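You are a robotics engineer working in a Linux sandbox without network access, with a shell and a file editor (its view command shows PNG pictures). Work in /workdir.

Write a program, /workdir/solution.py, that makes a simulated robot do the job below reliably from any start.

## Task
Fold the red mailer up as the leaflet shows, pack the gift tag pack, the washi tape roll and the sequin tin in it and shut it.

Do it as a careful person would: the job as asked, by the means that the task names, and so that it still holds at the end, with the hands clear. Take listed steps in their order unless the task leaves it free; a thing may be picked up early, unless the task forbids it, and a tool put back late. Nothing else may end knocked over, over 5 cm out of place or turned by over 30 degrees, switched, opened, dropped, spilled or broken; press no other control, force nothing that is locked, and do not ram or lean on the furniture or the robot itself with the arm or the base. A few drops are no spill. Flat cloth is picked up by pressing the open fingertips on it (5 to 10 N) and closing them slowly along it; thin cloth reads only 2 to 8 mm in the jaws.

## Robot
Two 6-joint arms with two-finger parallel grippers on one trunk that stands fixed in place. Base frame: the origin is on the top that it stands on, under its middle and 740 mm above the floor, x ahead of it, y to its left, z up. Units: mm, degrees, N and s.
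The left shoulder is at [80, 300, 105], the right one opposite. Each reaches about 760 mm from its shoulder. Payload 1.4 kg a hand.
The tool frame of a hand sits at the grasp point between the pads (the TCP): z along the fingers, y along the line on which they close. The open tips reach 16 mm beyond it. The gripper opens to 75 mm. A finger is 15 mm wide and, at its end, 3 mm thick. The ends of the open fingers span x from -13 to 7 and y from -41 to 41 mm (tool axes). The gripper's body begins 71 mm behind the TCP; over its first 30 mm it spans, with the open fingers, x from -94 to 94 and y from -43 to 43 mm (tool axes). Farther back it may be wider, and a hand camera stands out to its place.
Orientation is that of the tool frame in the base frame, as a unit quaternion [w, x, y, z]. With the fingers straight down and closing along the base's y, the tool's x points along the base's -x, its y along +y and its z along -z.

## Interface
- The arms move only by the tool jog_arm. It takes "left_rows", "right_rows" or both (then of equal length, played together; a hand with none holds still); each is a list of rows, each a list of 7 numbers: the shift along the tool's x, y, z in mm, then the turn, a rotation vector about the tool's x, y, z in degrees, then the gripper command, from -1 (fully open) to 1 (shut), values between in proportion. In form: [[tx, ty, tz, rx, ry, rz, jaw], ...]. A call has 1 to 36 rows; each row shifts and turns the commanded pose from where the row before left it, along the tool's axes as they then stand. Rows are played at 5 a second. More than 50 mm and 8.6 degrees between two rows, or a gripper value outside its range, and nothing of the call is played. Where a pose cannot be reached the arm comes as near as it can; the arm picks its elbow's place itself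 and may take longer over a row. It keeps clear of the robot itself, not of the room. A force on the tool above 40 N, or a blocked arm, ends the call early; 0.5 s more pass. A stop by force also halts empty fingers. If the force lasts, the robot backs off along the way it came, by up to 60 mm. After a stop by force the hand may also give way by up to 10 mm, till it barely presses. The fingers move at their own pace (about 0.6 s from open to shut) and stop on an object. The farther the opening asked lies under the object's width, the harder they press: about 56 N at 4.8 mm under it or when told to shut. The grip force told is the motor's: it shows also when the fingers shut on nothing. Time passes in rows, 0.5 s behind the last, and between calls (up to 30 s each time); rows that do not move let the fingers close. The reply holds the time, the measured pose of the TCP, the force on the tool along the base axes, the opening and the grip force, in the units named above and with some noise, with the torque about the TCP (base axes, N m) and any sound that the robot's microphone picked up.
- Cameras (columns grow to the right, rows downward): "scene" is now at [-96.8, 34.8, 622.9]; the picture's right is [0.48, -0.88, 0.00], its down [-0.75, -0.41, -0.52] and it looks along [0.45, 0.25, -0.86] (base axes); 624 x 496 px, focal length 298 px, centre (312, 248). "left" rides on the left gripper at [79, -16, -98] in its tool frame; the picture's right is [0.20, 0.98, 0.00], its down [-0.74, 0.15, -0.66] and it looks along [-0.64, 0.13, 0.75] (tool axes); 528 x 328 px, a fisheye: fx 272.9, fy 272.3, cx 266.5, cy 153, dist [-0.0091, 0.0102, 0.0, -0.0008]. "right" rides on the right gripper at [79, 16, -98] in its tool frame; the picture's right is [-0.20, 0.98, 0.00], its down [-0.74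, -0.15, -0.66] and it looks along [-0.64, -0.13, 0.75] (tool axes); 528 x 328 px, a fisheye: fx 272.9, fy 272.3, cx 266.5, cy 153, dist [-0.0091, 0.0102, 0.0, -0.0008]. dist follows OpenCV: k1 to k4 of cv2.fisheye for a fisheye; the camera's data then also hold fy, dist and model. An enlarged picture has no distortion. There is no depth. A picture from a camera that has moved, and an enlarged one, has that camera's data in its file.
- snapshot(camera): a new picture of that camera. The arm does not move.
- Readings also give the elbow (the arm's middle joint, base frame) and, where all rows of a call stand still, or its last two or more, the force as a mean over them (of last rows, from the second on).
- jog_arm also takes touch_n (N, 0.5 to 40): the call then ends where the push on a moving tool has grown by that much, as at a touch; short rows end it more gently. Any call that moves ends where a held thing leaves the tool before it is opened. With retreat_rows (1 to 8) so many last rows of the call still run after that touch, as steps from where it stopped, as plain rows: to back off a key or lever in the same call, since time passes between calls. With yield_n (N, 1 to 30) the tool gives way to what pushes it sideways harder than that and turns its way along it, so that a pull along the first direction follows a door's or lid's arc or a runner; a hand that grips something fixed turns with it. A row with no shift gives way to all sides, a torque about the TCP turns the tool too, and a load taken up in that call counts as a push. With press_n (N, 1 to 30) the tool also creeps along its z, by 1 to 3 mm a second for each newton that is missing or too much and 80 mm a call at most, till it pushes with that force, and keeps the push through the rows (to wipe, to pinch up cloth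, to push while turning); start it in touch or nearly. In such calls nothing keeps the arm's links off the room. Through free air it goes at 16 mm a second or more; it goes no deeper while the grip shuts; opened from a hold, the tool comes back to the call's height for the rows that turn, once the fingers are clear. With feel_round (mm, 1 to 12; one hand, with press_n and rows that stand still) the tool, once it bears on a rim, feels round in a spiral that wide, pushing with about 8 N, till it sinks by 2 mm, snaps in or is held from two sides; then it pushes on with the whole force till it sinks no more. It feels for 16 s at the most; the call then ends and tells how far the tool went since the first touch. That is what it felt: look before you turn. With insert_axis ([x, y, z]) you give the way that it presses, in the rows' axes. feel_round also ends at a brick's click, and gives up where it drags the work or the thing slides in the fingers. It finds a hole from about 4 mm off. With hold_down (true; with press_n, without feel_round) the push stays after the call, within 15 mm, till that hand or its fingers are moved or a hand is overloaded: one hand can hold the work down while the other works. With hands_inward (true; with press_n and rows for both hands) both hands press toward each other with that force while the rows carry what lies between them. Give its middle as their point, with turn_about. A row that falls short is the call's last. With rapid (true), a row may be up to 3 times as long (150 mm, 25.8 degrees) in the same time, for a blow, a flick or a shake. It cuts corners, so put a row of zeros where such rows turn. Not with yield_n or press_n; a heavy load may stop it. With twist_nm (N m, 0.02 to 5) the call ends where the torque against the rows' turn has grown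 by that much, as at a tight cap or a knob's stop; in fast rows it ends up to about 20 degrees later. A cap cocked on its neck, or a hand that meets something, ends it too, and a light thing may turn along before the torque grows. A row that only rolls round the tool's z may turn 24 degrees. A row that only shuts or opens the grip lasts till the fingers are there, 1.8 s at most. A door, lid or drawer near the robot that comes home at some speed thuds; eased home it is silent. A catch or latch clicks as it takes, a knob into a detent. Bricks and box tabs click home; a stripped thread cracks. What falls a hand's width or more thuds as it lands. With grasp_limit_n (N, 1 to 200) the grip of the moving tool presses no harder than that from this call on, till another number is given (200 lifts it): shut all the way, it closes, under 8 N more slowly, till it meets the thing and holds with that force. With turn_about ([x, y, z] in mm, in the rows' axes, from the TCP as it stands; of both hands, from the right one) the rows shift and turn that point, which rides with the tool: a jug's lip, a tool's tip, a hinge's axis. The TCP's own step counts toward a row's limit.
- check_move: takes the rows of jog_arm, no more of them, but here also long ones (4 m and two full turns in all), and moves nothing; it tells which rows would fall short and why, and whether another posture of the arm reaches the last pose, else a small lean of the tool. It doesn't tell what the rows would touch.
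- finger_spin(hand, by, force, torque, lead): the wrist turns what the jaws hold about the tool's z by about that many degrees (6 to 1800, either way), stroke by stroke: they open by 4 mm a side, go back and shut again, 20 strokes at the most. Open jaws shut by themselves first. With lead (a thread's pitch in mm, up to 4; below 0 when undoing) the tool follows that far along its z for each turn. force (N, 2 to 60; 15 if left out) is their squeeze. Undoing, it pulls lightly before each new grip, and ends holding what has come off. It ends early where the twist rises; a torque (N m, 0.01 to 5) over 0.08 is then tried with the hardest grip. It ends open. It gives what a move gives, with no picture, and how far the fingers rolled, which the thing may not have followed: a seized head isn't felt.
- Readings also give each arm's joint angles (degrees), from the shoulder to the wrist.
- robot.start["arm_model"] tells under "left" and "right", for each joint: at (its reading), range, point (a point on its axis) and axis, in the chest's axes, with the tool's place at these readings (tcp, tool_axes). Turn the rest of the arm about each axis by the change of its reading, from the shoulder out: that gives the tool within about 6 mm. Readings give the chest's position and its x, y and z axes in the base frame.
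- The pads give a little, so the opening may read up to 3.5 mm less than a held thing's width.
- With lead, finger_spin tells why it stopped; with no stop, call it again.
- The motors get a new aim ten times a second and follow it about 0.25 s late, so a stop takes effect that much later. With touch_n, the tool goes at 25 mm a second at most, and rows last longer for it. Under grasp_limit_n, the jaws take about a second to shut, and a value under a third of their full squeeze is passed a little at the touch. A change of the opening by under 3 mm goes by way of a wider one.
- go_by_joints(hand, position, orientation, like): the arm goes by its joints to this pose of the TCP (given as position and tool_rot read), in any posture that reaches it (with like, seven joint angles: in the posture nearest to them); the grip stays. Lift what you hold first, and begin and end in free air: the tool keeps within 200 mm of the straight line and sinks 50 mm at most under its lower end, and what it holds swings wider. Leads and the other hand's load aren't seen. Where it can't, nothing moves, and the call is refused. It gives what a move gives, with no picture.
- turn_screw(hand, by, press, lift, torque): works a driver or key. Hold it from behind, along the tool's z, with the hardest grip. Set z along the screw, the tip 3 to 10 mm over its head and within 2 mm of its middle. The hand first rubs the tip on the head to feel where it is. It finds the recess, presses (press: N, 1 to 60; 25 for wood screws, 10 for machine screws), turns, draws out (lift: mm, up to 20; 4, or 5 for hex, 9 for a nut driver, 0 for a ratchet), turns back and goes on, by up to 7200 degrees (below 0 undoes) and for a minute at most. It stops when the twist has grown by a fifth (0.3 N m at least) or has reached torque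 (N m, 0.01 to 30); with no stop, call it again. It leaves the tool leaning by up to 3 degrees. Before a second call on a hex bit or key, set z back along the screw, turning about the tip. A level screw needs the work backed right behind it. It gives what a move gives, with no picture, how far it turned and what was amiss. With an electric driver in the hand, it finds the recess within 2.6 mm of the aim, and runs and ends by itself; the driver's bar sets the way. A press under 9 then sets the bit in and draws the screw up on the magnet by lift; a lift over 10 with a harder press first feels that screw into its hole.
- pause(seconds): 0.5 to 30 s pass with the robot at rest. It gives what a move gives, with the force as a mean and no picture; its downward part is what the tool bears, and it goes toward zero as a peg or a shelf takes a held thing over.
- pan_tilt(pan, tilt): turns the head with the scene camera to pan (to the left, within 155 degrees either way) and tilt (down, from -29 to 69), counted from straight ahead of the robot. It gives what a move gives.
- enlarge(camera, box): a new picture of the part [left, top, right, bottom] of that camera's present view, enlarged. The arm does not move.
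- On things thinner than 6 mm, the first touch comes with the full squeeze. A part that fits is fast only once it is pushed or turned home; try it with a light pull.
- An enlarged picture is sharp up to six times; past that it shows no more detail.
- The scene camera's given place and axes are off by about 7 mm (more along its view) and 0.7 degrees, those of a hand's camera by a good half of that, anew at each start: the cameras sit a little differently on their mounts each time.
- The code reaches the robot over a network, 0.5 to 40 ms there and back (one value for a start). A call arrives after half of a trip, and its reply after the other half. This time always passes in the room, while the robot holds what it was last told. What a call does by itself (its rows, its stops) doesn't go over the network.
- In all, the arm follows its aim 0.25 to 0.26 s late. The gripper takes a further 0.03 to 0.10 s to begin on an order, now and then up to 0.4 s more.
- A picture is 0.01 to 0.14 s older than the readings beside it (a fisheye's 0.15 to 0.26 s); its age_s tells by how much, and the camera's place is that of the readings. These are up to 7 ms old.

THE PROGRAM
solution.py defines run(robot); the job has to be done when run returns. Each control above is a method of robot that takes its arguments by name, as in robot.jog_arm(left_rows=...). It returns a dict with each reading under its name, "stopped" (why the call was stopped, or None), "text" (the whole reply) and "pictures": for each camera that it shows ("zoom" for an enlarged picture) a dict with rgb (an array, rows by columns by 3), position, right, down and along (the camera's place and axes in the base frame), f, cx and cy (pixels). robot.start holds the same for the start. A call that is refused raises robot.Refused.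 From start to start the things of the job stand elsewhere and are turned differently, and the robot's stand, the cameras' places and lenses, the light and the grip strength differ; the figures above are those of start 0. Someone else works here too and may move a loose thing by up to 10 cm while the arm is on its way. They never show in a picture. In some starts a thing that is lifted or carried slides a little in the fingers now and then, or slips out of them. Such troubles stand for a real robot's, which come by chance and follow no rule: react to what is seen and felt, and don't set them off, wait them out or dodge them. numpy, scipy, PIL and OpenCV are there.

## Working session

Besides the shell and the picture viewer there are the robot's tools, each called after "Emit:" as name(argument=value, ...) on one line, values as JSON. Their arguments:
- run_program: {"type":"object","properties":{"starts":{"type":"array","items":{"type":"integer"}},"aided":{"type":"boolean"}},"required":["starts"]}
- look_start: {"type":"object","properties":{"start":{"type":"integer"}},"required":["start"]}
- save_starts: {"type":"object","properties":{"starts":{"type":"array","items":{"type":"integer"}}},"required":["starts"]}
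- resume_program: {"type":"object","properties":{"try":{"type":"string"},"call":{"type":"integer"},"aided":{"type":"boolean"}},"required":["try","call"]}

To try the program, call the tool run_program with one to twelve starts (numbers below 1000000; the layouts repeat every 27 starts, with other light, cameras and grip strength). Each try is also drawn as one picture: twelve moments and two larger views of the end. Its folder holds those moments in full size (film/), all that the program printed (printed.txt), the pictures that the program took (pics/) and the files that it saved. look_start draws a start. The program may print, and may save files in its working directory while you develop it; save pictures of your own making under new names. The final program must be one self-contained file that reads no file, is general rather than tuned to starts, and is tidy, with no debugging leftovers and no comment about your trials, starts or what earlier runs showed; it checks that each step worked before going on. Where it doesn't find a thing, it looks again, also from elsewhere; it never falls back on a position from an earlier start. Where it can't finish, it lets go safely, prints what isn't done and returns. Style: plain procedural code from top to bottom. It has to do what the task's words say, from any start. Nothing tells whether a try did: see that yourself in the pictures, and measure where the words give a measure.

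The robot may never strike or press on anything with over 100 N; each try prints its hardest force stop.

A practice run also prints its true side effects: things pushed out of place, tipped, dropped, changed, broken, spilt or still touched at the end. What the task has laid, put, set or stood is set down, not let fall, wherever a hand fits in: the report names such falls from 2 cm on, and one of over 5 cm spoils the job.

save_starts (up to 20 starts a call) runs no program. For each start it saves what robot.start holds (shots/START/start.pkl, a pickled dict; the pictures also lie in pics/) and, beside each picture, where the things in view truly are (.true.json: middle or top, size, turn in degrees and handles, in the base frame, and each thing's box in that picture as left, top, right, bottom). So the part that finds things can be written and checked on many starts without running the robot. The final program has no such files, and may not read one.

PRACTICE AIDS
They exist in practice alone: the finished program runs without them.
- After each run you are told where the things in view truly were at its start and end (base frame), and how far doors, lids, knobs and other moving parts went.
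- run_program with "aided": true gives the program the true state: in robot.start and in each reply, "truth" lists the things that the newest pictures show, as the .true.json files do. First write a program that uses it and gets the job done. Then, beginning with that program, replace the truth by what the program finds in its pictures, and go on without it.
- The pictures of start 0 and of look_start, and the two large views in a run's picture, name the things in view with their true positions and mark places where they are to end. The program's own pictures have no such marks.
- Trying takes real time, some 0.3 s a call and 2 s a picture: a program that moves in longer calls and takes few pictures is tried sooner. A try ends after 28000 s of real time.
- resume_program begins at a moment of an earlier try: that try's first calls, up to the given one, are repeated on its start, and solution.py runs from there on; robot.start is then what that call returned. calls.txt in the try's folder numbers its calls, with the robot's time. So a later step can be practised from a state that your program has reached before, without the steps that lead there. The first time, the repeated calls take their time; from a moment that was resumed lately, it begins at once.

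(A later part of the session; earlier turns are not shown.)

```bash
cd /workdir && cat my/vis.py; cat my/state.py my/dry.py my/lk.py my/tk.py b.sh
```

```text
MOUNT = {'left': (np.array([78.55, -16.3, -97.7]), rotation([-34.38, -27.93, 74.68])),
         'right': (np.array([78.55, 16.3, -97.7]), rotation([-29.52, -36.23, 96.78]))}
VIEWPOINTS = [(230, -40, 80, -50, 0, -90), (190, 10, 90, -80, 50, -120), (200, 160, 110, -90, 60, -120), (220, 150, 100, -110, 60, -110),
              (230, 210, 130, -80, 30, 30), (220, 80, 90, -20, 40, 120), (190, 40, 70, -60, 0, 110)]


def outline_table():
    polygons = [outline[:, :2].astype('f4') for *_, outline in PANELS.values()]
    rows, fences = [], np.zeros((len(polygons), 8, 3))
    for i, V in enumerate(polygons):
        for j, (a, b) in enumerate(zip(V, np.roll(V, -1, 0))):
            length = np.linalg.norm(b - a)
            n = np.array([(b - a)[1], (a - b)[0]]) / length
            n *= np.sign(n @ (a - V.mean(0)))
            fences[i, j] = *n, -n @ a
            for t in np.arange(4, length - 3, 5):
                p = a + (b - a) * t / length
                cut = all(cv2.pointPolygonTest(W, tuple(map(float, p + n)), False) < 0 for W in polygons)
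                rows.append([i, *p, 1.5, *n, 0, cut])
    rows = np.array(rows)
    return rows[:, 0].astype(int), rows[:, 1:4], rows[:, 4:7], rows[:, 7] > 0, fences


OWNER, RIM, OUTWARD, CUT, FENCES = outline_table()


def mounted(hand, P, R, error):
    return P + R @ (MOUNT[hand][0] + error[12:15]), R @ rotation(error[15:]) @ MOUNT[hand][1]


def shifted(picture, error):
    R = np.column_stack([picture[k] for k in ('right', 'down', 'along')])
    return picture['position'] + R @ error[:3], R @ rotation(error[3:])


def project(view, points, pose=None):
    t, R = pose or view['pose']
    d = (np.atleast_2d(points) - t) @ R
    if 'dist' in view:
        r = np.hypot(d[:, 0], d[:, 1]) + 1e-9
        angle = np.minimum(np.arctan2(r, d[:, 2]), 1.6)
        scale = angle * np.polyval([*view['dist'][::-1], 1], angle ** 2) / r
    else:
        scale = 1 / np.maximum(d[:, 2], 30)
    return d[:, :2] * scale[:, None] * [view['f'], view.get('fy', view['f'])] + [view['cx'], view['cy']]


def arm_cover(view, hands):
    limbs = [([0, 0, 0], [0, 0, 10], 52), ([0, 0, 0], [-110, 0, 330], 24)]
    for hand in hands:
        P, R = measured(hand)
        (base, shoulder, elbow, wrist, W, _), joint_axes = chain(hand, ik(hand, P, R)[0])[2:]
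        half, upper = S['last'][hand + '_width'] / 2, unit(elbow - shoulder)
        limbs += [(base, shoulder, 52), (shoulder, elbow, 55), (elbow, elbow + 70 * upper, 66), (elbow + 45 * upper, wrist, 54),
                  (wrist, W, 58), (W, W + 80 * R[:, 2], 48), (W, W + 70 * joint_axes[4], 45)]
        parts = [([-65, 0, -82], [-20, 0, -82], 55), ([-20, 0, -118], MOUNT[hand][0], 14), (MOUNT[hand][0], MOUNT[hand][0], 32)]
        parts += [([x, s * (half + 14), -62], [0, s * half, 10], 16) for s in (1, -1) for x in (-85, -60, -35, -5)]
        limbs += [(P + R @ a, P + R @ b, radius) for a, b, radius in parts]
    cover = np.zeros(view['rgb'].shape[:2], 'u1')
    for a, b, radius in limbs:
        points = np.linspace(a, b, 10)
        for (u, v), depth in zip(np.clip(project(view, points), -9999, 9999), np.linalg.norm(points - view['pose'][0], axis=1)):
            cv2.circle(cover, (int(u), int(v)), int(1.1 * radius * view['f'] / depth), 1, -1)
    return cover > 0


def prepare(picture, camera):
    view = dict(picture)
    rgb = view['rgb'].astype('f4')
    view['redness'] = (rgb[..., 0] - np.maximum(rgb[..., 1], rgb[..., 2])) / (rgb[..., 0] + rgb[..., 1] + 10)
    if camera in BASE:
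        view['q'] = sagged(camera, ik(camera, *reading(camera))[0])
        view['pose'] = mounted(camera, *measured(camera), S['error'][camera])
        hidden = (cv2.blur(rgb[..., 0], (3, 3)) < 85) | arm_cover(view, [OTHER[camera]])
    else:
        view['pose'] = shifted(picture, S['error']['scene'])
        hidden = arm_cover(view, BASE)
    red = cv2.blur(view['redness'], (3, 3)) > 0.27
    view['hidden'] = hidden & ~red
    view['vote'] = np.where(red, 1, np.where(hidden, 0, -1)).astype('f4')
    return view


def snap(camera):
    return prepare(S['robot'].snapshot(camera=camera)['pictures'][camera], camera)


def head(pan, tilt):
    note(S['robot'].pan_tilt(pan=float(pan), tilt=float(tilt)))
    S['scene'] = snap('scene')
    return S['scene']


def close_up(points, margin):
    H, W = S['scene']['rgb'].shape[:2]
    uv = project(S['scene'], points)
    half = min(max(np.ptp(uv[:, 0]) / 2 + margin, (np.ptp(uv[:, 1]) / 2 + margin) * W / H), W / 2 - 1) * np.array([1, H / W])
    middle = np.clip((uv.min(0) + uv.max(0)) / 2, half, [W, H] - half)
    reply = S['robot'].enlarge(camera='scene', box=[int(v) for v in (*(middle - half), *(middle + half))])
    return prepare(reply['pictures']['zoom'], 'scene')


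def frames(box):
    return [np.array(part) for part in zip(*fold(box).values())]


def rim_points(box, local=RIM, owner=OWNER):
    R, t = frames(box)
    return np.einsum('nij,nj->ni', R[owner], local) + t[owner]


def first_hit(box, eye, points):
    R, t = frames(box)
    origin = np.einsum('pj,pji->pi', eye - t, R)
    rays = (points - eye) @ R
    k = (1.5 - origin[:, None, 2]) / (rays[..., 2] + 1e-9)
    hit = origin[:, None, :] + k[..., None] * rays
    hit[..., 2] = 1
    return np.where((hit @ FENCES.transpose(0, 2, 1) <= 0).all(2) & (k > 0), k, np.inf)


def visible_rim(view, box):
    R, t = frames(box)
    eye = view['pose'][0]
    sight = eye - rim_points(box)
    distance = np.linalg.norm(sight, axis=1)
    sight = np.einsum('nj,nji->ni', sight / distance[:, None], R[OWNER])
    local = RIM + 1.5 * np.sign(sight[:, 2:]) * UP
    P, beyond, ahead = (rim_points(box, local + d) for d in (0, OUTWARD, np.cross(UP, OUTWARD)))
    uv = project(view, P)
    along = project(view, ahead) - uv
    normal = along[:, ::-1] * [1, -1] / (np.linalg.norm(along, axis=1)[:, None] + 1e-9)
    normal *= np.sign(((project(view, beyond) - uv) * normal).sum(1))[:, None]
    aside = normal @ view['pose'][1][:, :2].T
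    hits = first_hit(box, eye, P)
    hits[OWNER, np.arange(len(P))] = np.inf
    in_front = (hits.min(0) - 1) * distance > -1
    clear = np.isinf(first_hit(box, eye, P + 3 * aside).min(0)) & np.isinf(first_hit(box, eye, P + 8 * aside).min(0))
    cut_shows = CUT & ((sight * OUTWARD).sum(1) > 0.45) & (box.get('back', 0) > 45)
    framed = (uv > 4).all(1) & (uv < np.array(view['rgb'].shape[1::-1]) - 5).all(1)
    keep = in_front & framed & (clear | cut_shows) & (abs(sight[:, 2]) > 0.08)
    return local[keep], OWNER[keep], uv[keep], normal[keep]


def edge_profile(view, uv, normal, reach):
    steps = np.arange(-reach - 2, reach + 2.1, 0.5)
    along = normal[:, ::-1] * [1, -1]
    sample = lambda image, q: map_coordinates(image, [q[..., 1], q[..., 0]], order=1, cval=np.nan, output='f4')
    q = uv[:, None] + steps[:, None] * normal[:, None]
    redness = sum(sample(view['redness'], q + d * along[:, None]) for d in (-2, 0, 2)) / 3
    hidden = sample(view['hidden'].astype('f4'), q + 1.5 * normal[:, None])[:, 4:-4] != 0
    drop = np.nan_to_num(np.minimum(redness[:, 1:-7], 0.6) - redness[:, 7:-1]) * (redness[:, :-8] > 0.28)
    return steps[4:-4], np.where(hidden, 0, np.maximum(drop, 0)), hidden


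def match_edges(view, box, reach):
    local, owner, uv, normal = visible_rim(view, box)
    steps, drop, hidden = edge_profile(view, uv, normal, reach)
    best = np.argmax(np.minimum(drop, 0.3) + 0.2 * drop - 0.003 * abs(steps), 1)
    found = drop[np.arange(len(best)), best] > 0.14
    weight = drop ** 3 * (abs(steps - steps[best, None]) <= 2) + 1e-12
    offset = weight @ steps / weight.sum(1)
    return dict(local=local[found], owner=owner[found], at=(uv + offset[:, None] * normal)[found], normal=normal[found],
                offset=offset[found], expected=(~hidden[:, len(steps) // 2]).sum())


def edge_errors(view, match, box, pose=None):
    return ((project(view, rim_points(box, match['local'], match['owner']), pose) - match['at']) * match['normal']).sum(1)


def locate_blank(view):
    cell, corner = 6, np.array([-260, -760])
    X, Y = np.meshgrid(np.arange(180) * cell + corner[0], np.arange(254) * cell + corner[1])
    uv = project(view, np.stack([X, Y, 0 * X + 3], -1).reshape(-1, 3)).reshape(*X.shape, 2).astype('f4')
    votes = cv2.remap(view['vote'], uv, None, cv2.INTER_LINEAR)
    results = []
    for yaw in range(0, 360, 4):
        shape = np.zeros((109, 109), 'u1')
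        for *_, outline in PANELS.values():
            cv2.fillConvexPoly(shape, np.round(16 * ((outline @ turn(UP, yaw).T)[:, :2] / cell + 54)).astype('i4'), 1, shift=4)
        pattern = 1.5 * shape - 0.5 * cv2.dilate(shape, np.ones((7, 7)))
        _, score, _, (i, j) = cv2.minMaxLoc(cv2.matchTemplate(votes, pattern.astype('f4'), cv2.TM_CCORR))
        results.append((score / shape.sum(), corner[0] + (i + 54) * cell, corner[1] + (j + 54) * cell, yaw))
    score, x, y, yaw = max(results)
    return score, dict(x=float(x), y=float(y), yaw=float(yaw))


def fit_edges(view, box, spread, reaches):
    keys = list(spread)
    prior, scale = np.array([box.get(k, 0.) for k in keys]), np.array(list(spread.values()), float)
    for reach in reaches:
        match = match_edges(view, box, reach)

        def errors(values):
            e = edge_errors(view, match, {**box, **dict(zip(keys, values))})
            return np.r_[e / (1 + (6 * e / reach) ** 2) ** 0.3, 3 * (values - prior) / scale]

        box = {**box, **dict(zip(keys, least_squares(errors, [box.get(k, 0.) for k in keys], ftol=1e-3).x))}
    match = match_edges(view, box, 3)
    return box, (abs(match['offset']) < 1.5).sum() / max(20, match['expected'])


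def silhouettes(view, boxes, shrink):
    H, W = view['vote'].shape
    corners = [np.einsum('nij,kj->nki', R, PANELS[name][3]) + t[:, None] for name, (R, t) in fold(boxes).items()]
    corners = [np.round(16 * (project(view, c.reshape(-1, 3)) + 0.5) / shrink - 8).astype('i4').reshape(len(c), -1, 2) for c in corners]
    for polygons in zip(*corners):
        mask = np.zeros((H // shrink, W // shrink), 'u1')
        for polygon in polygons:
            cv2.fillConvexPoly(mask, polygon, 1, shift=4)
        yield mask


def fit_region(view, prior, spread, count=60, rounds=24):
    keys, random = list(spread), np.random.default_rng(0)
    centre, scale = np.array([prior.get(k, 0.) for k in keys]), np.array(list(spread.values()), float)
    votes = cv2.resize(view['vote'], None, fx=0.5, fy=0.5, interpolation=cv2.INTER_AREA)
    per_square_mm = (view['f'] / 2 / np.linalg.norm(view['pose'][0] - [prior['x'], prior['y'], 40])) ** 2
    mean, covariance = np.zeros(len(keys)), 1.5 * np.eye(len(keys))
    for _ in range(rounds):
        z = random.multivariate_normal(mean, covariance, count)
        masks = silhouettes(view, {**prior, **dict(zip(keys, (centre + z * scale).T))}, 2)
        score = np.array([votes[mask > 0].sum() for mask in masks]) / per_square_mm - 40 * np.log1p(z ** 2).sum(1)
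        best = z[np.argsort(-score)[:count // 5]]
        mean, covariance = best.mean(0), 0.55 * covariance + 0.45 * (best - mean).T @ (best - mean) / len(best)
    return np.sort(score)[-count // 5:].mean(), {**prior, **dict(zip(keys, centre + mean * scale))}


def misfit(view, box):
    mask = next(silhouettes(view, {**box, **{k: np.array([box[k]]) for k in ('x', 'y', 'yaw')}}, 1))
    inward, outward = (cv2.distanceTransform(m, cv2.DIST_L2, 3) for m in (mask, 1 - mask))
    mm = view['f'] / np.linalg.norm(view['pose'][0] - [box['x'], box['y'], 40])
    missing, extra = (view['vote'] < 0) & (inward > 3 * mm) & (inward < 14 * mm), (view['vote'] > 0) & (outward > 3 * mm) & (outward < 14 * mm)
    return sum(cv2.morphologyEx(part.astype('u1'), cv2.MORPH_OPEN, np.ones((int(4 * mm),) * 2)).sum() for part in (missing, extra)) / mm ** 2


def fit_camera(view, box):
    t, R = view['pose']
    moved = lambda x: (t + x[:3], rotation(x[3:]) @ R)
    x = np.zeros(6)
    for reach in (36, 24, 14, 8, 4, 3):
        match = match_edges({**view, 'pose': moved(x)}, box, reach)
        errors = lambda x: np.r_[edge_errors(view, match, box, moved(x)), x[:3] / (8 if reach > 20 else 40), x[3:] / 6]
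        x = least_squares(errors, x, loss='cauchy', f_scale=max(0.7, reach / 6), ftol=1e-3).x
    good = abs(edge_errors(view, match, box, moved(x))) < 1.2
    return {k: match[k][good] for k in ('local', 'owner', 'at', 'normal')} if good.sum() > max(30, 0.55 * match['expected']) else None


FINGER_ENDS = np.array([[5, -39, 15.5], [5, 39, 15.5]])


def finger_ends(hand, views):
    image = np.percentile([view['rgb'][..., 0] for view in views], 60, axis=0).astype('f4')
    ends = []
    for u, v in project(views[0], FINGER_ENDS, MOUNT[hand]).astype(int) - [35, 32]:
        patch = cv2.resize(image[v:v + 80, u:u + 70], None, fx=4, fy=4, interpolation=cv2.INTER_CUBIC)
        dark = patch < (np.percentile(patch, 5) + np.median(patch[:60])) / 2
        _, labels, stats, _ = cv2.connectedComponentsWithStats(dark.astype('u1'))
        rows, columns = np.nonzero(labels == 1 + np.argmax(stats[1:, 4]))
        ends.append([u + columns[rows < rows.min() + 10].mean() / 4 - 0.4, v + rows.min() / 4 - 0.5])
    return np.array(ends)


def solve_errors(box, scene, pictures):
    scene_match = fit_camera(scene, box)
    matches = {hand: [(view, m) for view in views for m in [fit_camera(view, box)] if m] for hand, views in pictures.items()}
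    if scene_match is None or min(map(len, matches.values())) < 4:
        return None
    ends = {hand: finger_ends(hand, views) for hand, views in pictures.items()}
    split = lambda x: ({**box, 'x': x[0], 'y': x[1], 'yaw': x[2]}, dict(scene=x[3:9], left=x[9:27], right=x[27:]))
    weighed = lambda e: e / np.sqrt(len(e) / 20)

    def errors(x):
        trial, error = split(x)
        parts = [2 * weighed(edge_errors(scene, scene_match, trial, shifted(scene, error['scene']))), error['scene'] / [7, 7, 12, 0.7, 0.7, 0.7]]
        for hand in BASE:
            e = error[hand]
            parts += [weighed(edge_errors(view, m, trial, mounted(hand, *corrected(hand, view['q'], e), e))) for view, m in matches[hand]]
            parts += [(e - USUAL_ERROR) / ERROR_SPREAD, 1.5 * (project(pictures[hand][0], FINGER_ENDS, mounted(hand, np.zeros(3), np.eye(3), e)) - ends[hand]).ravel()]
        return np.concatenate(parts)

    result = least_squares(errors, np.r_[box['x'], box['y'], box['yaw'], np.zeros(6), USUAL_ERROR, USUAL_ERROR], loss='soft_l1', f_scale=2, ftol=1e-4)
    say('calibrated', [len(m) for m in matches.values()], round(result.cost))
    return split(result.x)


def top_face(name, yaw, cell):
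    grid = np.arange(-48 // cell, 48 // cell + 1) * cell
    x, y, _ = np.moveaxis(np.dstack([*np.meshgrid(grid, grid), np.zeros((len(grid),) * 2)]) @ turn(UP, yaw), 2, 0)
    r = np.hypot(x, y)
    layers = {'gift tag pack': [((abs(x) < 39) & (abs(y) < 24), (190, 145, 95)), ((abs(x - 26) < 8) & (abs(y + 3) < 10), (155, 118, 82)),
                                ((x > -32) & (x < 13.5) & (abs(y) < 14) & (abs(y) < 22 - 1.3 * x + 0.1), (235, 230, 210)),
                                ((y > -9) & (abs(x + 14) < 3.6 - 0.32 * y), (85, 120, 70))],
              'washi tape roll': [(r < 22.5, (205, 105, 125)), (r < 16.5, (190, 165, 160)), (r < 14.5, (75, 75, 65))],
              'sequin tin': [(r < 24.5, (175, 172, 165)), (r < 21, (60, 85, 160)), (r < 10, (95, 115, 170))]}[name]
    face = np.zeros((*r.shape, 3), 'f4')
    for region, colour in layers:
        face[region] = colour
    return face, layers[0][0].astype('f4')


def tints(rgb):
    r, g, b = np.moveaxis(np.log(rgb.astype('f4') + 12), 2, 0)
    return np.dstack([(r + g + b) / 3, 1.5 * (r - g), 1.5 * (b - g)])


def match_item(view, name, low, high, cell, yaws, top):
    X, Y = np.meshgrid(*(np.arange(a - 48, b + 49, cell) for a, b in zip(low, high)))
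    uv = project(view, np.stack([X, Y, 0 * X + top], -1).reshape(-1, 3)).reshape(*X.shape, 2).astype('f4')
    image = tints(cv2.remap(view['rgb'], uv, None, cv2.INTER_LINEAR))
    channels, energy = cv2.split(image), (image ** 2).sum(2)
    results = []
    for yaw in yaws:
        face, mask = top_face(name, yaw, cell)
        face, weight = tints(face), mask / mask.sum()
        usual = np.tensordot(weight, face, 2)
        pattern = (face - usual) * weight[..., None]
        contrast = (pattern * (face - usual)).sum()
        mean = np.dstack([cv2.matchTemplate(c, weight, cv2.TM_CCORR) for c in channels])
        spread = np.maximum(cv2.matchTemplate(energy, weight, cv2.TM_CCORR) - (mean ** 2).sum(2), 0.3 * contrast)
        score = cv2.matchTemplate(image, pattern, cv2.TM_CCORR) / np.sqrt(spread * contrast) - 0.4 * ((mean - usual)[..., 1:] ** 2).sum(2)
        _, best, _, (i, j) = cv2.minMaxLoc(score)
        results.append((best, low[0] + i * cell, low[1] + j * cell, yaw))
    return max(results)


def locate_item(view, name, low, high, top=22):
    oblong = name == 'gift tag pack'
    score, x, y, yaw = match_item(view, name, low, high, 3, range(0, 360 if oblong else 1, 12), top)
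    score, x, y, yaw = match_item(view, name, (x - 6, y - 6), (x + 6, y + 6), 1, yaw + np.arange(-8, 9, 2) * oblong, top)
    return score, np.array([x, y, top - 13.]), yaw if oblong else None
import sys,glob,pickle,numpy as np
d=glob.glob(f'/workdir/runs/{sys.argv[1]}*')[0]
calls=[l.split() for l in open(d+'/calls.txt') if l[0].isdigit()]
L=pickle.load(open(d+'/log.pkl','rb'))
if len(sys.argv)==2:
    for e in L:
        if e.get('tags'): 
            n=[c[0] for c in calls if abs(float(c[1])-e['clock'])<0.11]; print(n[-1] if n else '?',*e['tags'],end='; ')
    print(); sys.exit()
t=float([c for c in calls if c[0]==sys.argv[2]][0][1])
e=[e for e in L if e['clock']<t+0.11][-1]
print('import base64; STATE=pickle.loads(base64.b64decode(%r))'%__import__('base64').b64encode(pickle.dumps((e['S'],e['known']))))
import sys,pickle,json;sys.path.insert(0,'/workdir/my');sys.path.insert(0,'/workdir')
import geo,numpy as np
import solution as M
from scipy.spatial.transform import Rotation as Rot
if M.STATE: M.KNOWN.update(M.STATE[1])
box=eval(sys.argv[1]) if len(sys.argv)>1 else M.tb()
raw=M.pose_at; seen=set()
def warn(k,msg):
    if k not in seen: seen.add(k); print('!!',msg)
def where():
    f=sys._getframe(); out=[]
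    while f:
        n=f.f_code.co_name
        if f.f_code.co_filename.endswith('solution.py') and n not in('run','job','play','move','call','<listcomp>','<lambda>','<genexpr>'): out.append(f'{n}:{f.f_lineno}')
        f=f.f_back
    return '<'.join(out[:3])
def pose_at(hand,p,R,F=None,tip=M.TIP):
    if F is not None:
        q,sl=M.ik(hand,*raw(hand,p,R,F,tip))
        if sl<1: warn(('L',where(),hand),f'line {where()} loaded {hand} q={np.round(q)} slack {sl:.0f}')
    return raw(hand,p,R,None,tip)
M.pose_at=pose_at
class Mock:
    Refused=RuntimeError
    def __init__(s):
        s.pose={h:(np.array([397.,sg*295,115]),np.diag([-1.,1,-1])) for h,sg in(('left',1),('right',-1))}; s.gap={h:75 for h in s.pose}; s.rows=0; s.calls=0
        if M.STATE: s.pose=dict(M.STATE[0]['cmd']); s.gap={h:37.5*(1-j) for h,j in M.STATE[0]['jaw'].items()}
        for k in [k for k in (M.STATE[0] if M.STATE else []) if k[0]=='held' and M.STATE[0][k]]: s.pose[k[1]]=M.STATE[0]['cmd'][k[1]]=raw(k[1],*M.STATE[0][k])
        s.start=s.reply()
    def reply(s):
        r={'stopped':None,'text':'','pictures':{k:dict(rgb=np.zeros((496,624,3),'u1'),position=np.array([-97,0,620.]),right=np.array([0,-1.,0]),down=np.array([-.86,0,-.5]),along=np.array([.5,0,-.86]),f=298,cx=312,cy=248) for k in('scene','zoom','left','right')}}
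        for h,(P,R) in s.pose.items():
            x,y,z,w=Rot.from_matrix(R).as_quat()
            r.update({h+'_position':P,h+'_tool_rot':[w,x,y,z],h+'_ft_force':[0,0,0.],h+'_wrist_torque':[0,0,0.],h+'_width':s.gap[h],h+'_finger_force':0})
        r['truth']=[dict(name='red mailer',centre=[box['x'],box['y'],2],yaw=box['yaw'],tilt=0)]+[dict(name='red mailer '+n,now=box.get(k,0)) for n,k in M.NAMES.items()]
        return r
    def jog_arm(s,**k):
        rows={h:k[h+'_rows'] for h in s.pose if h+'_rows' in k}; s.calls+=1
        for i in range(len(list(rows.values())[0])):
            s.rows+=1
            for h in rows:
                r=rows[h][i]; P,R=s.pose[h]; s.pose[h]=P+R@r[:3],R@Rot.from_rotvec(r[3:6],degrees=True).as_matrix(); s.gap[h]=37.5*(1-r[6])
                if np.linalg.norm(r[:3])>50 or np.linalg.norm(r[3:6])>8.6: warn(('row',where()),f'line {where()} row too long')
                P,R=s.pose[h]
                for n,V in geo.hand_solids(h,s.gap[h]).items():
                    z=(P+V@R.T)[:,2].min()
                    if z<(5 if not n.startswith('fing') else -8): warn((n,where(),h),f'line {where()} {h} {n} z={z:.0f}')
            f=sys._getframe(); names=[]
            while f: names.append(f.f_code.co_name); f=f.f_back
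            if {'swing','go_home','withdraw'}&set(names):
                pl=geo.fold(box)
                for h in rows:
                    P,R=s.pose[h]; pts=P+np.vstack([geo.fill(V,4) for V in geo.hand_solids(h,s.gap[h]).values()])@R.T
                    d,n=min((geo.poly_dist(pts,n,pl).min(),str(n)) for n in geo.PANELS)
                    if d<12: warn(('sw',s.calls,h,n),f'{names[2:6]} {h} sweeps {n} {d:.0f} row {i}')
            n,d=geo.selfclear(s.pose)
            if d<8: warn((n,where()),f'line {where()} self {n} {d}')
        return s.reply()
    def __getattr__(s,n): return lambda **k:s.reply()
rob=Mock()
def expect(show=False,tag='',**k):
    for n,v in k.items(): box[eval(n.replace('_p',"',1)").replace('_m',"',-1)").replace('fe',"('front ear").replace('be',"('back ear").replace('outer',"('outer").replace('inner',"('inner").replace('top',"('top").replace('wing',"('wing")) if n[-2:] in('_p','_m') else n]=v
    M.learn(M.note(rob.reply()))
    if __import__('os').environ.get('V'): geo.report(rob.pose,rob.gap,box,tag=tag)
    if show: IMS.append(geo.draw(rob.pose,rob.gap,box))
IMS=[]; M.DRY=True
M.snap=lambda c:None; M.look=lambda *a,**k:M.S.update(box=M.tb()) or M.S['box']; M.keep=lambda *a,**k:None; M.say=lambda *a:a[0] in('UNREACH','SETBACK') and print(*a); M.mine=lambda p:np.array(p,float); M.true_pose=M.motor_pose=lambda h,P,R:(P,R)
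if M.STATE: M.STATE[0].pop('gauge',0)
M.locate_item=lambda v,n,*a:(1,np.r_[M.KNOWN[n]['centre'][:2],9.],M.KNOWN[n]['yaw'] if 'pack' in n else None); M.expect=expect; M.st=lambda *a,**k:None; M.dump=lambda:None
M.run(rob); print('calls',rob.calls,'rows',rob.rows)
if IMS: geo.show(IMS)
import sys,glob,pickle
for d in sorted(sum([glob.glob(f'/workdir/runs/{p}') for p in sys.argv[1].split(',')],[])):
    L=pickle.load(open(d+'/log.pkl','rb')); out=[]; on=0; n=0
    for e in L:
        tags=e.get('tags',[]); k=e['known']
        if 'comb' in tags: on=1
        if 'done' in tags or (on and len(out)>int(sys.argv[2])): 
            if on: print(d.split('/')[-1],' '.join(out[2:]))
            on=0; out=[]
        if on:
            r=e['r']; h='right' if abs(r['right_width']-2)>3 else 'left'
            a=[k.get(f'red mailer {h} {p}',{}).get('now',0) for p in('outer wall','wall top','inner wall')]
            out.append('%s[%.0f/%.0f/%.0f w%.1f]'%(''.join(t[0] for t in tags),*a,r[h+'_width'])+('CLICK' if 'click' in str(r.get('heard')) else ''))
import sys,pickle,glob,time
exec(open('/workdir/my/tv.py').read())
def say(*a): pass
def load(pattern,tags=None):
    for f in sorted(glob.glob(f'/workdir/runs/{pattern}/views.pkl')):
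        for v in pickle.load(open(f,'rb')):
            if (tags is None and v['tag'] not in('cal','items','hover')) or (tags and v['tag'] in tags): v['run']=f.split('/')[-2]; yield v
def view_of(v):
    S.update(last=v['last'],error=v['error']); return prepare(v['picture'],v['camera'])
#!/bin/bash
cd /workdir; cat "$@" > solution.py; python3 -c "import solution"
```

```bash
cd /workdir && ls runs | tail -14; ls runs/077_start2; cut -c1-150 runs/077_start2/lines.txt | grep -v "^ " | sed -n 1,150p
```

```text
075_start22
076_start22
077_start0
077_start1
077_start10
077_start11
077_start13
077_start14
077_start2
077_start3
077_start4
077_start5
077_start6
077_start9
calls.txt
film
film.png
lines.txt
log.pkl
pics
printed.txt
solution.py
views.pkl
spot gift tag pack 0.83 [277. 689.   9.] 316 (array([265., 661.,  14.]), -44.0, 0)
spot washi tape roll 0.67 [207. 626.   9.] None (array([199., 600.,  14.]), -47.0, 0)
spot sequin tin 0.75 [139. 563.   9.] None (array([133., 538.,  14.]), -47.0, 0)
blank (236,164,89)  0.99 0.26 true (231,154,89) 
touch l 9,-4,4 F -1,-3,13 w0 (231,154,89) 
slid l -53,-16,5 F 4,3,8 w0 (243,23,80) 
blank (250,39,80)  0.98 0.29 true (243,22,80) 
calibrated [7, 7] 54
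{'scene': array([10.8,  5.1, 12.9, -0.4,  0.1, -0. ]), 'left': array([ 0.3, -0.1,  0.3, -1.1, -0.9, -5.1,  0.9,  0.7,  1.5,  0.1, -0.8, -0.4,  3. ,  1
flip slack 13.223501192010943 [ 0.  0. -1.]
abut l 30,-133,3 F -0,-6,7 w75 (244,21,80) 
anchored l 30,-61,4 F -0,1,19 w75 (244,21,80) 
squeezed l 30,-63,4 F -1,-2,19 w62 (247,21,80) 
10.1
flip l 31,-59,3 F -2,-4,26 w62 (247,21,80) F18
flip l 33,-57,0 F -0,-2,24 w62 (247,21,80) F38
flip l 34,-57,-2 F -2,-2,22 w61 (247,21,80) F53
flipped l 31,-61,38 F 1,0,-1 w75 (245,22,80) F18
LOOK raise_front (245,21,80) F18 mis115  | err
astride r -28,-88,6 F 0,-1,-0 w75 (245,22,80) F18
closing r -27,-98,14 F 1,-3,7 w40 (240,23,80) F30
gripped r -27,-68,48 F -0,1,4 w3 (232,21,81) F85
carried r -26,-63,49 F 0,2,1 w3 (266,-106,-0) F88
left r -28,-102,83 F -0,-0,-2 w75 (267,-92,-0) F49
LOOK turn_blank (267,-92,-0) F50 mis240  | err
flip slack 7.876301368628916 [ 0.1 -0.  -1. ]
abut l 28,310,3 F -1,6,7 w75 (267,-92,-0) F49
anchored l 26,238,5 F 1,-0,25 w75 (267,-92,-0) F49
squeezed l 26,237,5 F 0,2,24 w64 (267,-86,-0) F49
9.6
flip l 26,237,4 F 1,5,25 w64 (267,-87,-0) F49 T14
flip l 26,235,4 F 0,4,24 w63 (267,-87,-0) F49 T30
flip l 26,238,2 F 0,3,21 w55 (267,-88,-0) F48 T43
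flipped l 24,238,40 F -2,2,-2 w75 (267,-89,-0) F48 T16
LOOK raise_back (267,-89,-0) F50 T6 mis275  | err T-10
hold r -8,-35,3 F -1,-4,22 w0 (266,-71,1) F35 T16
LOOK bend_back (266,-71,1) F50 T6 mis615  | err F+15 T-10
level l 18,319,5 F 0,-1,1 w40 (266,-71,2) F35 T16
under l 17,284,7 F 0,1,0 w40 (266,-71,2) F34 T16
pinched l 13,274,38 F 0,-0,-0 w2 (266,-71,2) F34 B4 L3 T19
arc l 8,249,109 F 1,4,-3 w2 (266,-70,1) F35 B19 L11 T8
arc l 10,191,175 F -2,3,-2 w2 (266,-70,2) F33 B45 L10
arc l 10,118,211 F -2,3,-1 w2 (265,-69,2) F33 B71 L9 T-17
off l 14,254,173 F -1,-1,-1 w30 (266,-68,2) F33 B26
LOOK bend_back (266,-68,2) F50 T6 B23 L4 mis735 WIDE | err F+17
low l 17,273,46 F 1,3,-1 w0 (266,-68,2) F33 B26
lifted l 17,178,158 F 2,1,-1 w0 (266,-68,2) F33 B52 L4
down l 13,98,55 F -2,6,4 w0 (266,-68,2) F33 B58
over l 13,74,65 F -3,4,1 w0 (266,-68,2) F33 B80
over l 13,56,66 F -1,3,1 w0 (266,-68,2) F33 B96
over l 13,36,60 F -2,2,2 w0 (266,-68,2) F33 B115
over l 13,21,45 F -2,1,3 w0 (266,-68,2) F33 B134
over l 13,17,41 F -2,5,8 w0 (266,-68,2) F33 B140 be+-10 be--10
free l 14,183,66 F 1,-1,-1 w0 (266,-68,2) F33 B81 be+-12
LOOK raise_back (266,-67,2) F40 B81 mis342  | err
astride r -24,-84,18 F 0,-1,1 w75 (266,-68,2) F38 B81
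closing r -22,-79,24 F -1,1,6 w16 (265,-62,1) F65 B77
gripped r -24,-62,39 F -1,-1,0 w3 (265,-72,1) F82 B76 tilt5
carried r -24,-62,41 F -0,1,1 w3 (276,-59,312) F81 B76 tilt7
left r -22,-98,73 F 1,-1,-2 w75 (282,-54,311) F49 B74
LOOK turn_blank (282,-54,312) F49 B75 mis71  | err
astride r 24,-76,23 F -0,-0,-0 w75 (282,-54,311) F49 B74
closing r 23,-64,28 F 1,3,4 w2 (285,-51,312) F85 B73
gripped r 23,-63,38 F 0,-1,1 w2 (281,-55,312) F83 B73 tilt5
carried r 23,-62,40 F 3,-0,-0 w2 (269,-2,270) F84 B74 tilt5
left r 23,-93,73 F 2,-1,-2 w75 (281,-1,270) F49 B73
LOOK turn_blank (281,-1,270) F49 B75 mis0  | err
astride l -36,-83,21 F -0,-1,1 w75 (281,-1,270) F49 B73
held l -39,-66,23 F 1,-0,14 w3 (271,6,271) F83 B73
LOOK steady_front (272,5,271) F67 B74 mis0  | err F-16
by r 140,-82,25 F -0,1,0 w0 (271,6,271) F83 B73
ear r 123,-34,33 F 1,-2,-1 w0 (271,6,271) F83 B73 fe+55
ear r 89,-27,33 F 1,-1,0 w0 (271,6,271) F83 B73 fe+106
ear r 57,-53,25 F 0,2,1 w0 (271,6,271) F83 B73 fe+168
5s r 57,-53,25 F -1,2,0 w0 (271,6,271) F83 B73 fe+169
free r 167,-19,56 F -1,-1,-1 w0 (271,6,271) F83 B73 fe+99
LOOK turn_in_ear (271,5,271) F83 B74 fe+101 mis0  | err
by r 142,86,22 F 0,0,0 w0 (271,6,271) F83 B73 fe+99
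ear r 122,31,32 F 2,2,-1 w0 (271,6,271) F83 B73 fe+99 be+62
ear r 88,25,37 F 2,1,-0 w0 (271,6,271) F83 B72 fe+99 be+104
ear r 59,48,34 F 2,-3,0 w0 (271,6,271) F83 B64 fe+99 be+148
5s r 59,48,34 F 3,-1,1 w0 (271,6,271) F83 B64 fe+99 be+148
free r 164,7,64 F -2,0,-1 w0 (271,6,271) F83 B65 fe+99 be+86
LOOK turn_in_ear (271,5,271) F83 B67 fe+90 be+88 mis0  | err
behind r 91,108,39 F 6,-0,3 w0 (273,7,272) F82 B65 fe+99 be+86
square r 83,67,31 F 4,7,0 w0 (270,6,271) F83 B92 fe+99 be+86
free r 149,84,44 F -3,-2,0 w0 (270,6,271) F83 B81 fe+99 be+86
LOOK erect_side (271,6,271) F83 B82 fe+90 be+90 mis0  | err
tilted r 251,-4,14 F -1,-2,1 w0 (272,7,271) F84 B81 fe+99 be+86 t-3 tilt7
under r 209,1,12 F 2,1,-1 w0 (272,7,271) F84 B81 fe+99 be+86 t-3 tilt7
flat r 208,2,11 F 2,1,-1 w0 (271,6,271) F91 B80 fe+99 be+86 o+10 t+6 i+5
roll r 174,-5,76 F 1,1,-1 w0 (271,6,271) F91 B80 fe+99 be+86 o+40 t+8 i+7
roll r 94,-7,102 F 0,-1,-1 w0 (271,6,271) F91 B80 fe+99 be+91 o+90 t+6 i+5
roll r 66,-7,78 F 3,-1,3 w0 (271,6,271) F91 B80 fe+99 be+95 o+91 t+67 i+15
open r 61,-6,75 F -2,0,2 w58 (271,6,271) F91 B82 fe+99 be+89 o+86 t+80 i+11
comb r 47,-6,57 F 0,1,4 w58 (271,6,271) F91 B83 fe+99 be+97 o+91 t+78 i+32
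comb r 50,-4,44 F 0,0,3 w50 (271,6,271) F91 B83 fe+99 be+95 o+91 t+81 i+44
comb r 60,-3,31 F -1,1,3 w40 (271,6,271) F91 B84 fe+98 be+93 o+90 t+83 i+60
comb r 69,-3,24 F -1,-0,2 w35 (271,6,271) F91 B84
squeeze r 95,-3,24 F -1,0,1 w8 (271,6,271) F91 B84
HEARD click, click
drag r 94,0,13 F -0,-2,8 w9 (271,6,271) F91 B84
done r 95,-43,77 F 1,-0,-2 w36 (271,6,271) F91 B84
LOOK erect_side (271,6,271) F83 B85 fe+90 be+90 o+90 t+65 i+53 mis50  | err i+-46 t+-16
astride r 35,-65,20 F -1,1,0 w75 (271,6,271) F84 B84
held r 39,-64,19 F 0,-0,18 w2 (271,-3,270) F84 B84
LOOK steady_front (272,-3,270) F83 B85 mis0  | err
by l -141,-81,26 F -0,-0,1 w0 (271,-3,270) F84 B84
ear l -124,-26,34 F -1,-1,0 w0 (271,-3,270) F84 B84 fe-59
ear l -90,-21,36 F -1,-2,-1 w0 (271,-3,270) F84 B84 fe-101
ear l -61,-48,29 F -1,-0,-1 w0 (271,-3,270) F84 B84 fe-159
5s l -61,-48,28 F -1,1,0 w0 (271,-3,270) F84 B84 fe-160
free l -168,-15,61 F 2,-2,-0 w0 (271,-3,270) F84 B84 fe-93
LOOK turn_in_ear (272,-3,270) F83 B85 fe-96 mis0  | err
by l -141,82,26 F 0,0,1 w0 (271,-3,270) F84 B84 fe-93
ear l -124,25,31 F -1,2,-1 w0 (271,-3,270) F84 B84 fe-93 be-60
ear l -88,18,34 F 0,2,-2 w0 (271,-3,270) F84 B84 fe-93 be-102
ear l -60,41,38 F -2,-1,1 w0 (271,-3,270) F84 B84 fe-93 be-151
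5s l -59,42,38 F -1,-1,1 w0 (271,-3,270) F83 B84 fe-93 be-152
free l -167,-1,57 F 1,2,-2 w0 (271,-3,270) F83 B84 fe-93 be-89
LOOK turn_in_ear (272,-3,270) F83 B85 fe-90 be-96 mis9  | err
behind l -79,104,43 F -1,2,1 w0 (272,-3,270) F83 B84 fe-93 be-89
square l -78,67,37 F -1,6,-1 w0 (269,-1,271) F84 B91 fe-93 be-89
free l -146,88,48 F 1,-3,-0 w0 (269,-1,271) F84 B91 fe-93 be-89
LOOK erect_side (270,-1,271) F83 B92 fe-90 be-90 mis0  | err
tilted l -255,-7,14 F -0,1,-0 w0 (271,-6,270) F84 B91 fe-93 be-89 tilt7
under l -216,-6,15 F -2,1,-0 w0 (271,-7,270) F84 B91 fe-93 be-89 tilt7
flat l -211,-11,14 F -3,1,-1 w0 (277,-2,270) F89 B91 fe-93 be-89 o-8 t-5 i-4
roll l -178,-14,77 F -0,1,-3 w0 (277,-2,270) F89 B91 fe-93 be-89 o-38 t-8 i-7
roll l -94,-18,105 F -1,-1,-2 w0 (277,-2,270) F89 B91 fe-93 be-90 o-90 t-6 i-5
roll l -63,-18,77 F -1,-1,1 w0 (277,-2,270) F89 B91 fe-93 be-90 o-90 t-72 i-12
open l -62,-17,77 F 2,2,2 w58 (277,-2,270) F89 B91 fe-93 be-89 o-81 t-85 i-9
comb l -49,-17,57 F 1,-0,3 w58 (277,-2,270) F89 B91 fe-93 be-90 o-90 t-98 i-10
comb l -51,-15,44 F 1,0,2 w50 (277,-2,270) F89 B91 fe-93 be-90 o-90 t-99 i-25
comb l -60,-13,34 F 2,-0,3 w40 (277,-2,270) F89 B91 fe-93 be-90 o-90 t-99 i-41
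comb l -68,-14,26 F 2,1,1 w32 (277,-2,270) F89 B91 fe-93 be-90 o-90 t-99 i-54
squeeze l -94,-13,29 F -1,-1,0 w8 (277,-2,270) F89 B91
HEARD click, click
drag l -94,-12,17 F -1,-1,9 w9 (278,-2,270) F89 B91
done l -93,-51,77 F -0,0,-2 w36 (278,-2,270) F89 B91
LOOK erect_side (281,-3,270) F88 B92 mis0  | err
HOVER gift tag pack 0.90 [265. 657.   9.] 316 (array([266.1, 660. ,  14. ]), -44.0, 0)
HOVER gift tag pack 0.90 [266. 657.   9.] 316 (array([266.1, 660. ,  14. ]), -44.0, 0)
down [263.9 656.3  12. ] [1.  0.1 4.5]
gripped [261.4 654.9  13.3] 49.0
LOOK fetch (281,-3,270) F88 B92 mis16  | err
low l -21,-1,25 F 1,-1,0 w49 (280,-3,270) F89 B91
down l -20,-1,9 F -0,-0,7 w49 (280,-3,270) F89 B91
before l 24,-3,19 F 1,1,2 w0 (280,-3,270) F89 B91
nudged l -20,-2,14 F 2,1,-0 w0 (280,-3,270) F89 B91
```

```bash
cd /workdir && for s in 0 1 2 3 4 5 6 9 10 11 13 14; do echo "== $s: $(grep -E '^over' runs/077_start$s/lines.txt | head -5 | tail -1 | cut -c1-90) | $(grep -E '^free' runs/077_start$s/lines.txt | head -1 | grep -o 'B[0-9]*') | sq: $(grep -A1 -E '^square ' runs/077_start$s/lines.txt | grep -o 'B[0-9]*' | tr '\n' ' ') | comb $(grep -E '^(comb|drag)' runs/077_start$s/lines.txt | grep -o 'B[0-9]*' | head -8| tr '\n' ' ') | $(tail -1 runs/077_start$s/lines.txt | cut -c1-80)"; done; python3 my/lk.py '077_start[013]' 16
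```

```text
== 0: over r -18,17,40 F 1,4,7 w0 (260,76,178) F32 B139 be--8 | B81 | sq: B92 B81  | comb B82 B82 B82 B83 B83 B83 B83 B83  | NOT DONE take hold of the front wall
== 1: over r -17,20,41 F 2,6,8 w0 (259,83,181) F37 B139 L-6 be+-8 be--8 | B80 | sq: B92 B81  | comb B81 B81 B82 B82 B83 B83 B83 B83  | NOT DONE lock a side wall
== 2: over l 13,17,41 F -2,5,8 w0 (266,-68,2) F33 B140 be+-10 be--10 | B81 | sq: B92 B81 B91 B91  | comb B83 B83 B84 B84 B84 B91 B91 B91  | LOOK close (268,-15,248) F92 T86 B91 L89 w+93 w-93 mis88  | err F+8
== 3: over l 16,18,40 F -0,5,8 w0 (265,-70,1) F34 B140 be+-9 | B81 | sq: B92 B81  | comb B82 B82 B82 B83 B83 B83 B83 B83  | NOT DONE take hold of the front wall
== 4: over l 17,19,41 F -1,6,8 w0 (259,-83,-0) F39 B138 L-7 be+-6 be--6 | B80 | sq:  | comb  | NOT DONE take hold of the front wall
== 5: over l 15,20,38 F -2,5,8 w0 (266,-67,0) F32 B139 be+-8 | B80 | sq:  | comb  | STOP stopped in row 1 (left hand): the force on the tool passed its limit at 40 
== 6: over r -15,18,39 F 1,6,8 w0 (257,73,179) F30 B140 be--10 | B82 | sq: B92 B82 B91 B91  | comb B83 B83 B84 B84 B84 B91 B91 B91  | LOOK close (266,-11,247) F92 T91 B91 L96 w+93 w-93 mis91  | err F+8 L+5
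== 9: over l 14,22,38 F -1,6,6 w0 (272,-48,2) F36 B139 be+-8 be--8 | B80 | sq: B92 B81  | comb B82 B82 B82 B82 B83 B83 B83 B83  | NOT DONE take hold of the front wall
== 10: over l 14,19,39 F 1,4,9 w0 (262,-69,1) F32 B140 be+-9 | B81 | sq:  | comb  | UNREACH right 0 30 (array([ -45.7,   12. ,  105. ,  106.2,   30.9, -147. ]), np.
== 11: over r -17,19,39 F 0,6,8 w0 (259,84,179) F39 B137 L-6 be+-4 be--4 | B79 | sq:  | comb  | NOT DONE take hold of the front wall
== 13: over r -15,21,40 F 1,4,9 w0 (258,85,180) F38 B138 L-5 be+-5 be--5 | B79 | sq: B92 B80  | comb B80 B80 B80 B80 B82 B82 B82 B82  | NOT DONE take hold of the front wall
== 14: over r -15,18,42 F -0,5,9 w0 (261,86,180) F38 B138 L-6 be+-6 be--6 | B80 | sq: B92 B80  | comb B81 B81 B81 B82 B83 B83 B83 B83  | NOT DONE take hold of the front wall
077_start0 c[90/77/66 w40.2] c[89/78/78 w32.5] [89/78/78 w32.5] s[90/68/112 w8.3] [90/68/112 w9.1] d[90/72/108 w9.4] e[90/70/106 w14.3] [90/66/108 w14.4] [90/66/107 w14.4] s[90/68/112 w8.5] [90/68/112 w9.1] d[90/72/108 w9.4] e[90/69/106 w14.4] [90/65/108 w14.6] [90/66/108 w14.0]
077_start1 c[89/71/75 w40.1] c[89/71/83 w34.3] [89/71/87 w31.9] s[90/68/112 w8.4] [90/68/112 w9.1] d[90/71/109 w9.4] e[90/68/108 w14.2] [90/64/110 w14.4] [90/65/109 w13.9] s[90/67/113 w8.4] [90/67/113 w9.1] d[90/70/110 w9.4] e[90/67/108 w14.4] [90/63/110 w14.4] [90/64/110 w14.4]
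077_start1 c[16/49/90 w39.8] c[8/50/92 w31.7] [9/48/84 w31.7] s[1/1/2 w1.9] [1/1/2 w1.9] d[1/1/2 w2.2] e[20/39/68 w13.9] [23/38/64 w13.9] [24/38/64 w13.9] s[1/1/2 w1.9] [1/1/2 w1.9] d[1/1/2 w1.9] e[20/39/68 w14.2] [23/37/64 w14.2] [24/37/64 w14.2]
077_start1 c[24/35/61 w40.1] c[24/35/61 w31.9] [24/35/60 w31.9] s[1/1/2 w1.9] [1/1/2 w1.9] d[1/1/2 w2.2] e[19/38/66 w14.4] [24/37/64 w14.4] [24/37/64 w14.4] s[1/1/2 w1.9] [1/1/2 w1.9] d[1/1/2 w1.9] e[20/39/68 w14.4] [23/37/64 w14.4] [24/37/64 w14.4]
077_start1 c[23/36/62 w40.1] c[23/36/62 w31.9] [23/35/60 w31.9] s[1/1/1 w1.9] [1/1/1 w1.9] d[1/1/1 w2.2] e[20/38/66 w14.2] [24/37/64 w14.2] [24/37/64 w14.2] s[1/1/1 w1.9] [1/1/1 w1.9] d[1/1/1 w1.9] e[21/38/66 w14.4] [24/37/63 w14.4] [24/37/63 w14.4]
077_start3 c[90/75/65 w40.0] c[89/76/77 w32.3] [88/77/77 w32.3] s[90/68/112 w8.5] [90/68/112 w9.1] d[90/70/110 w9.3] e[90/68/108 w14.2] [90/66/108 w14.2] [90/66/107 w14.4] s[90/68/112 w8.3] [90/68/112 w9.1] d[90/71/109 w9.3] e[90/68/107 w14.1] [90/64/110 w14.1] [90/64/109 w14.1]
```

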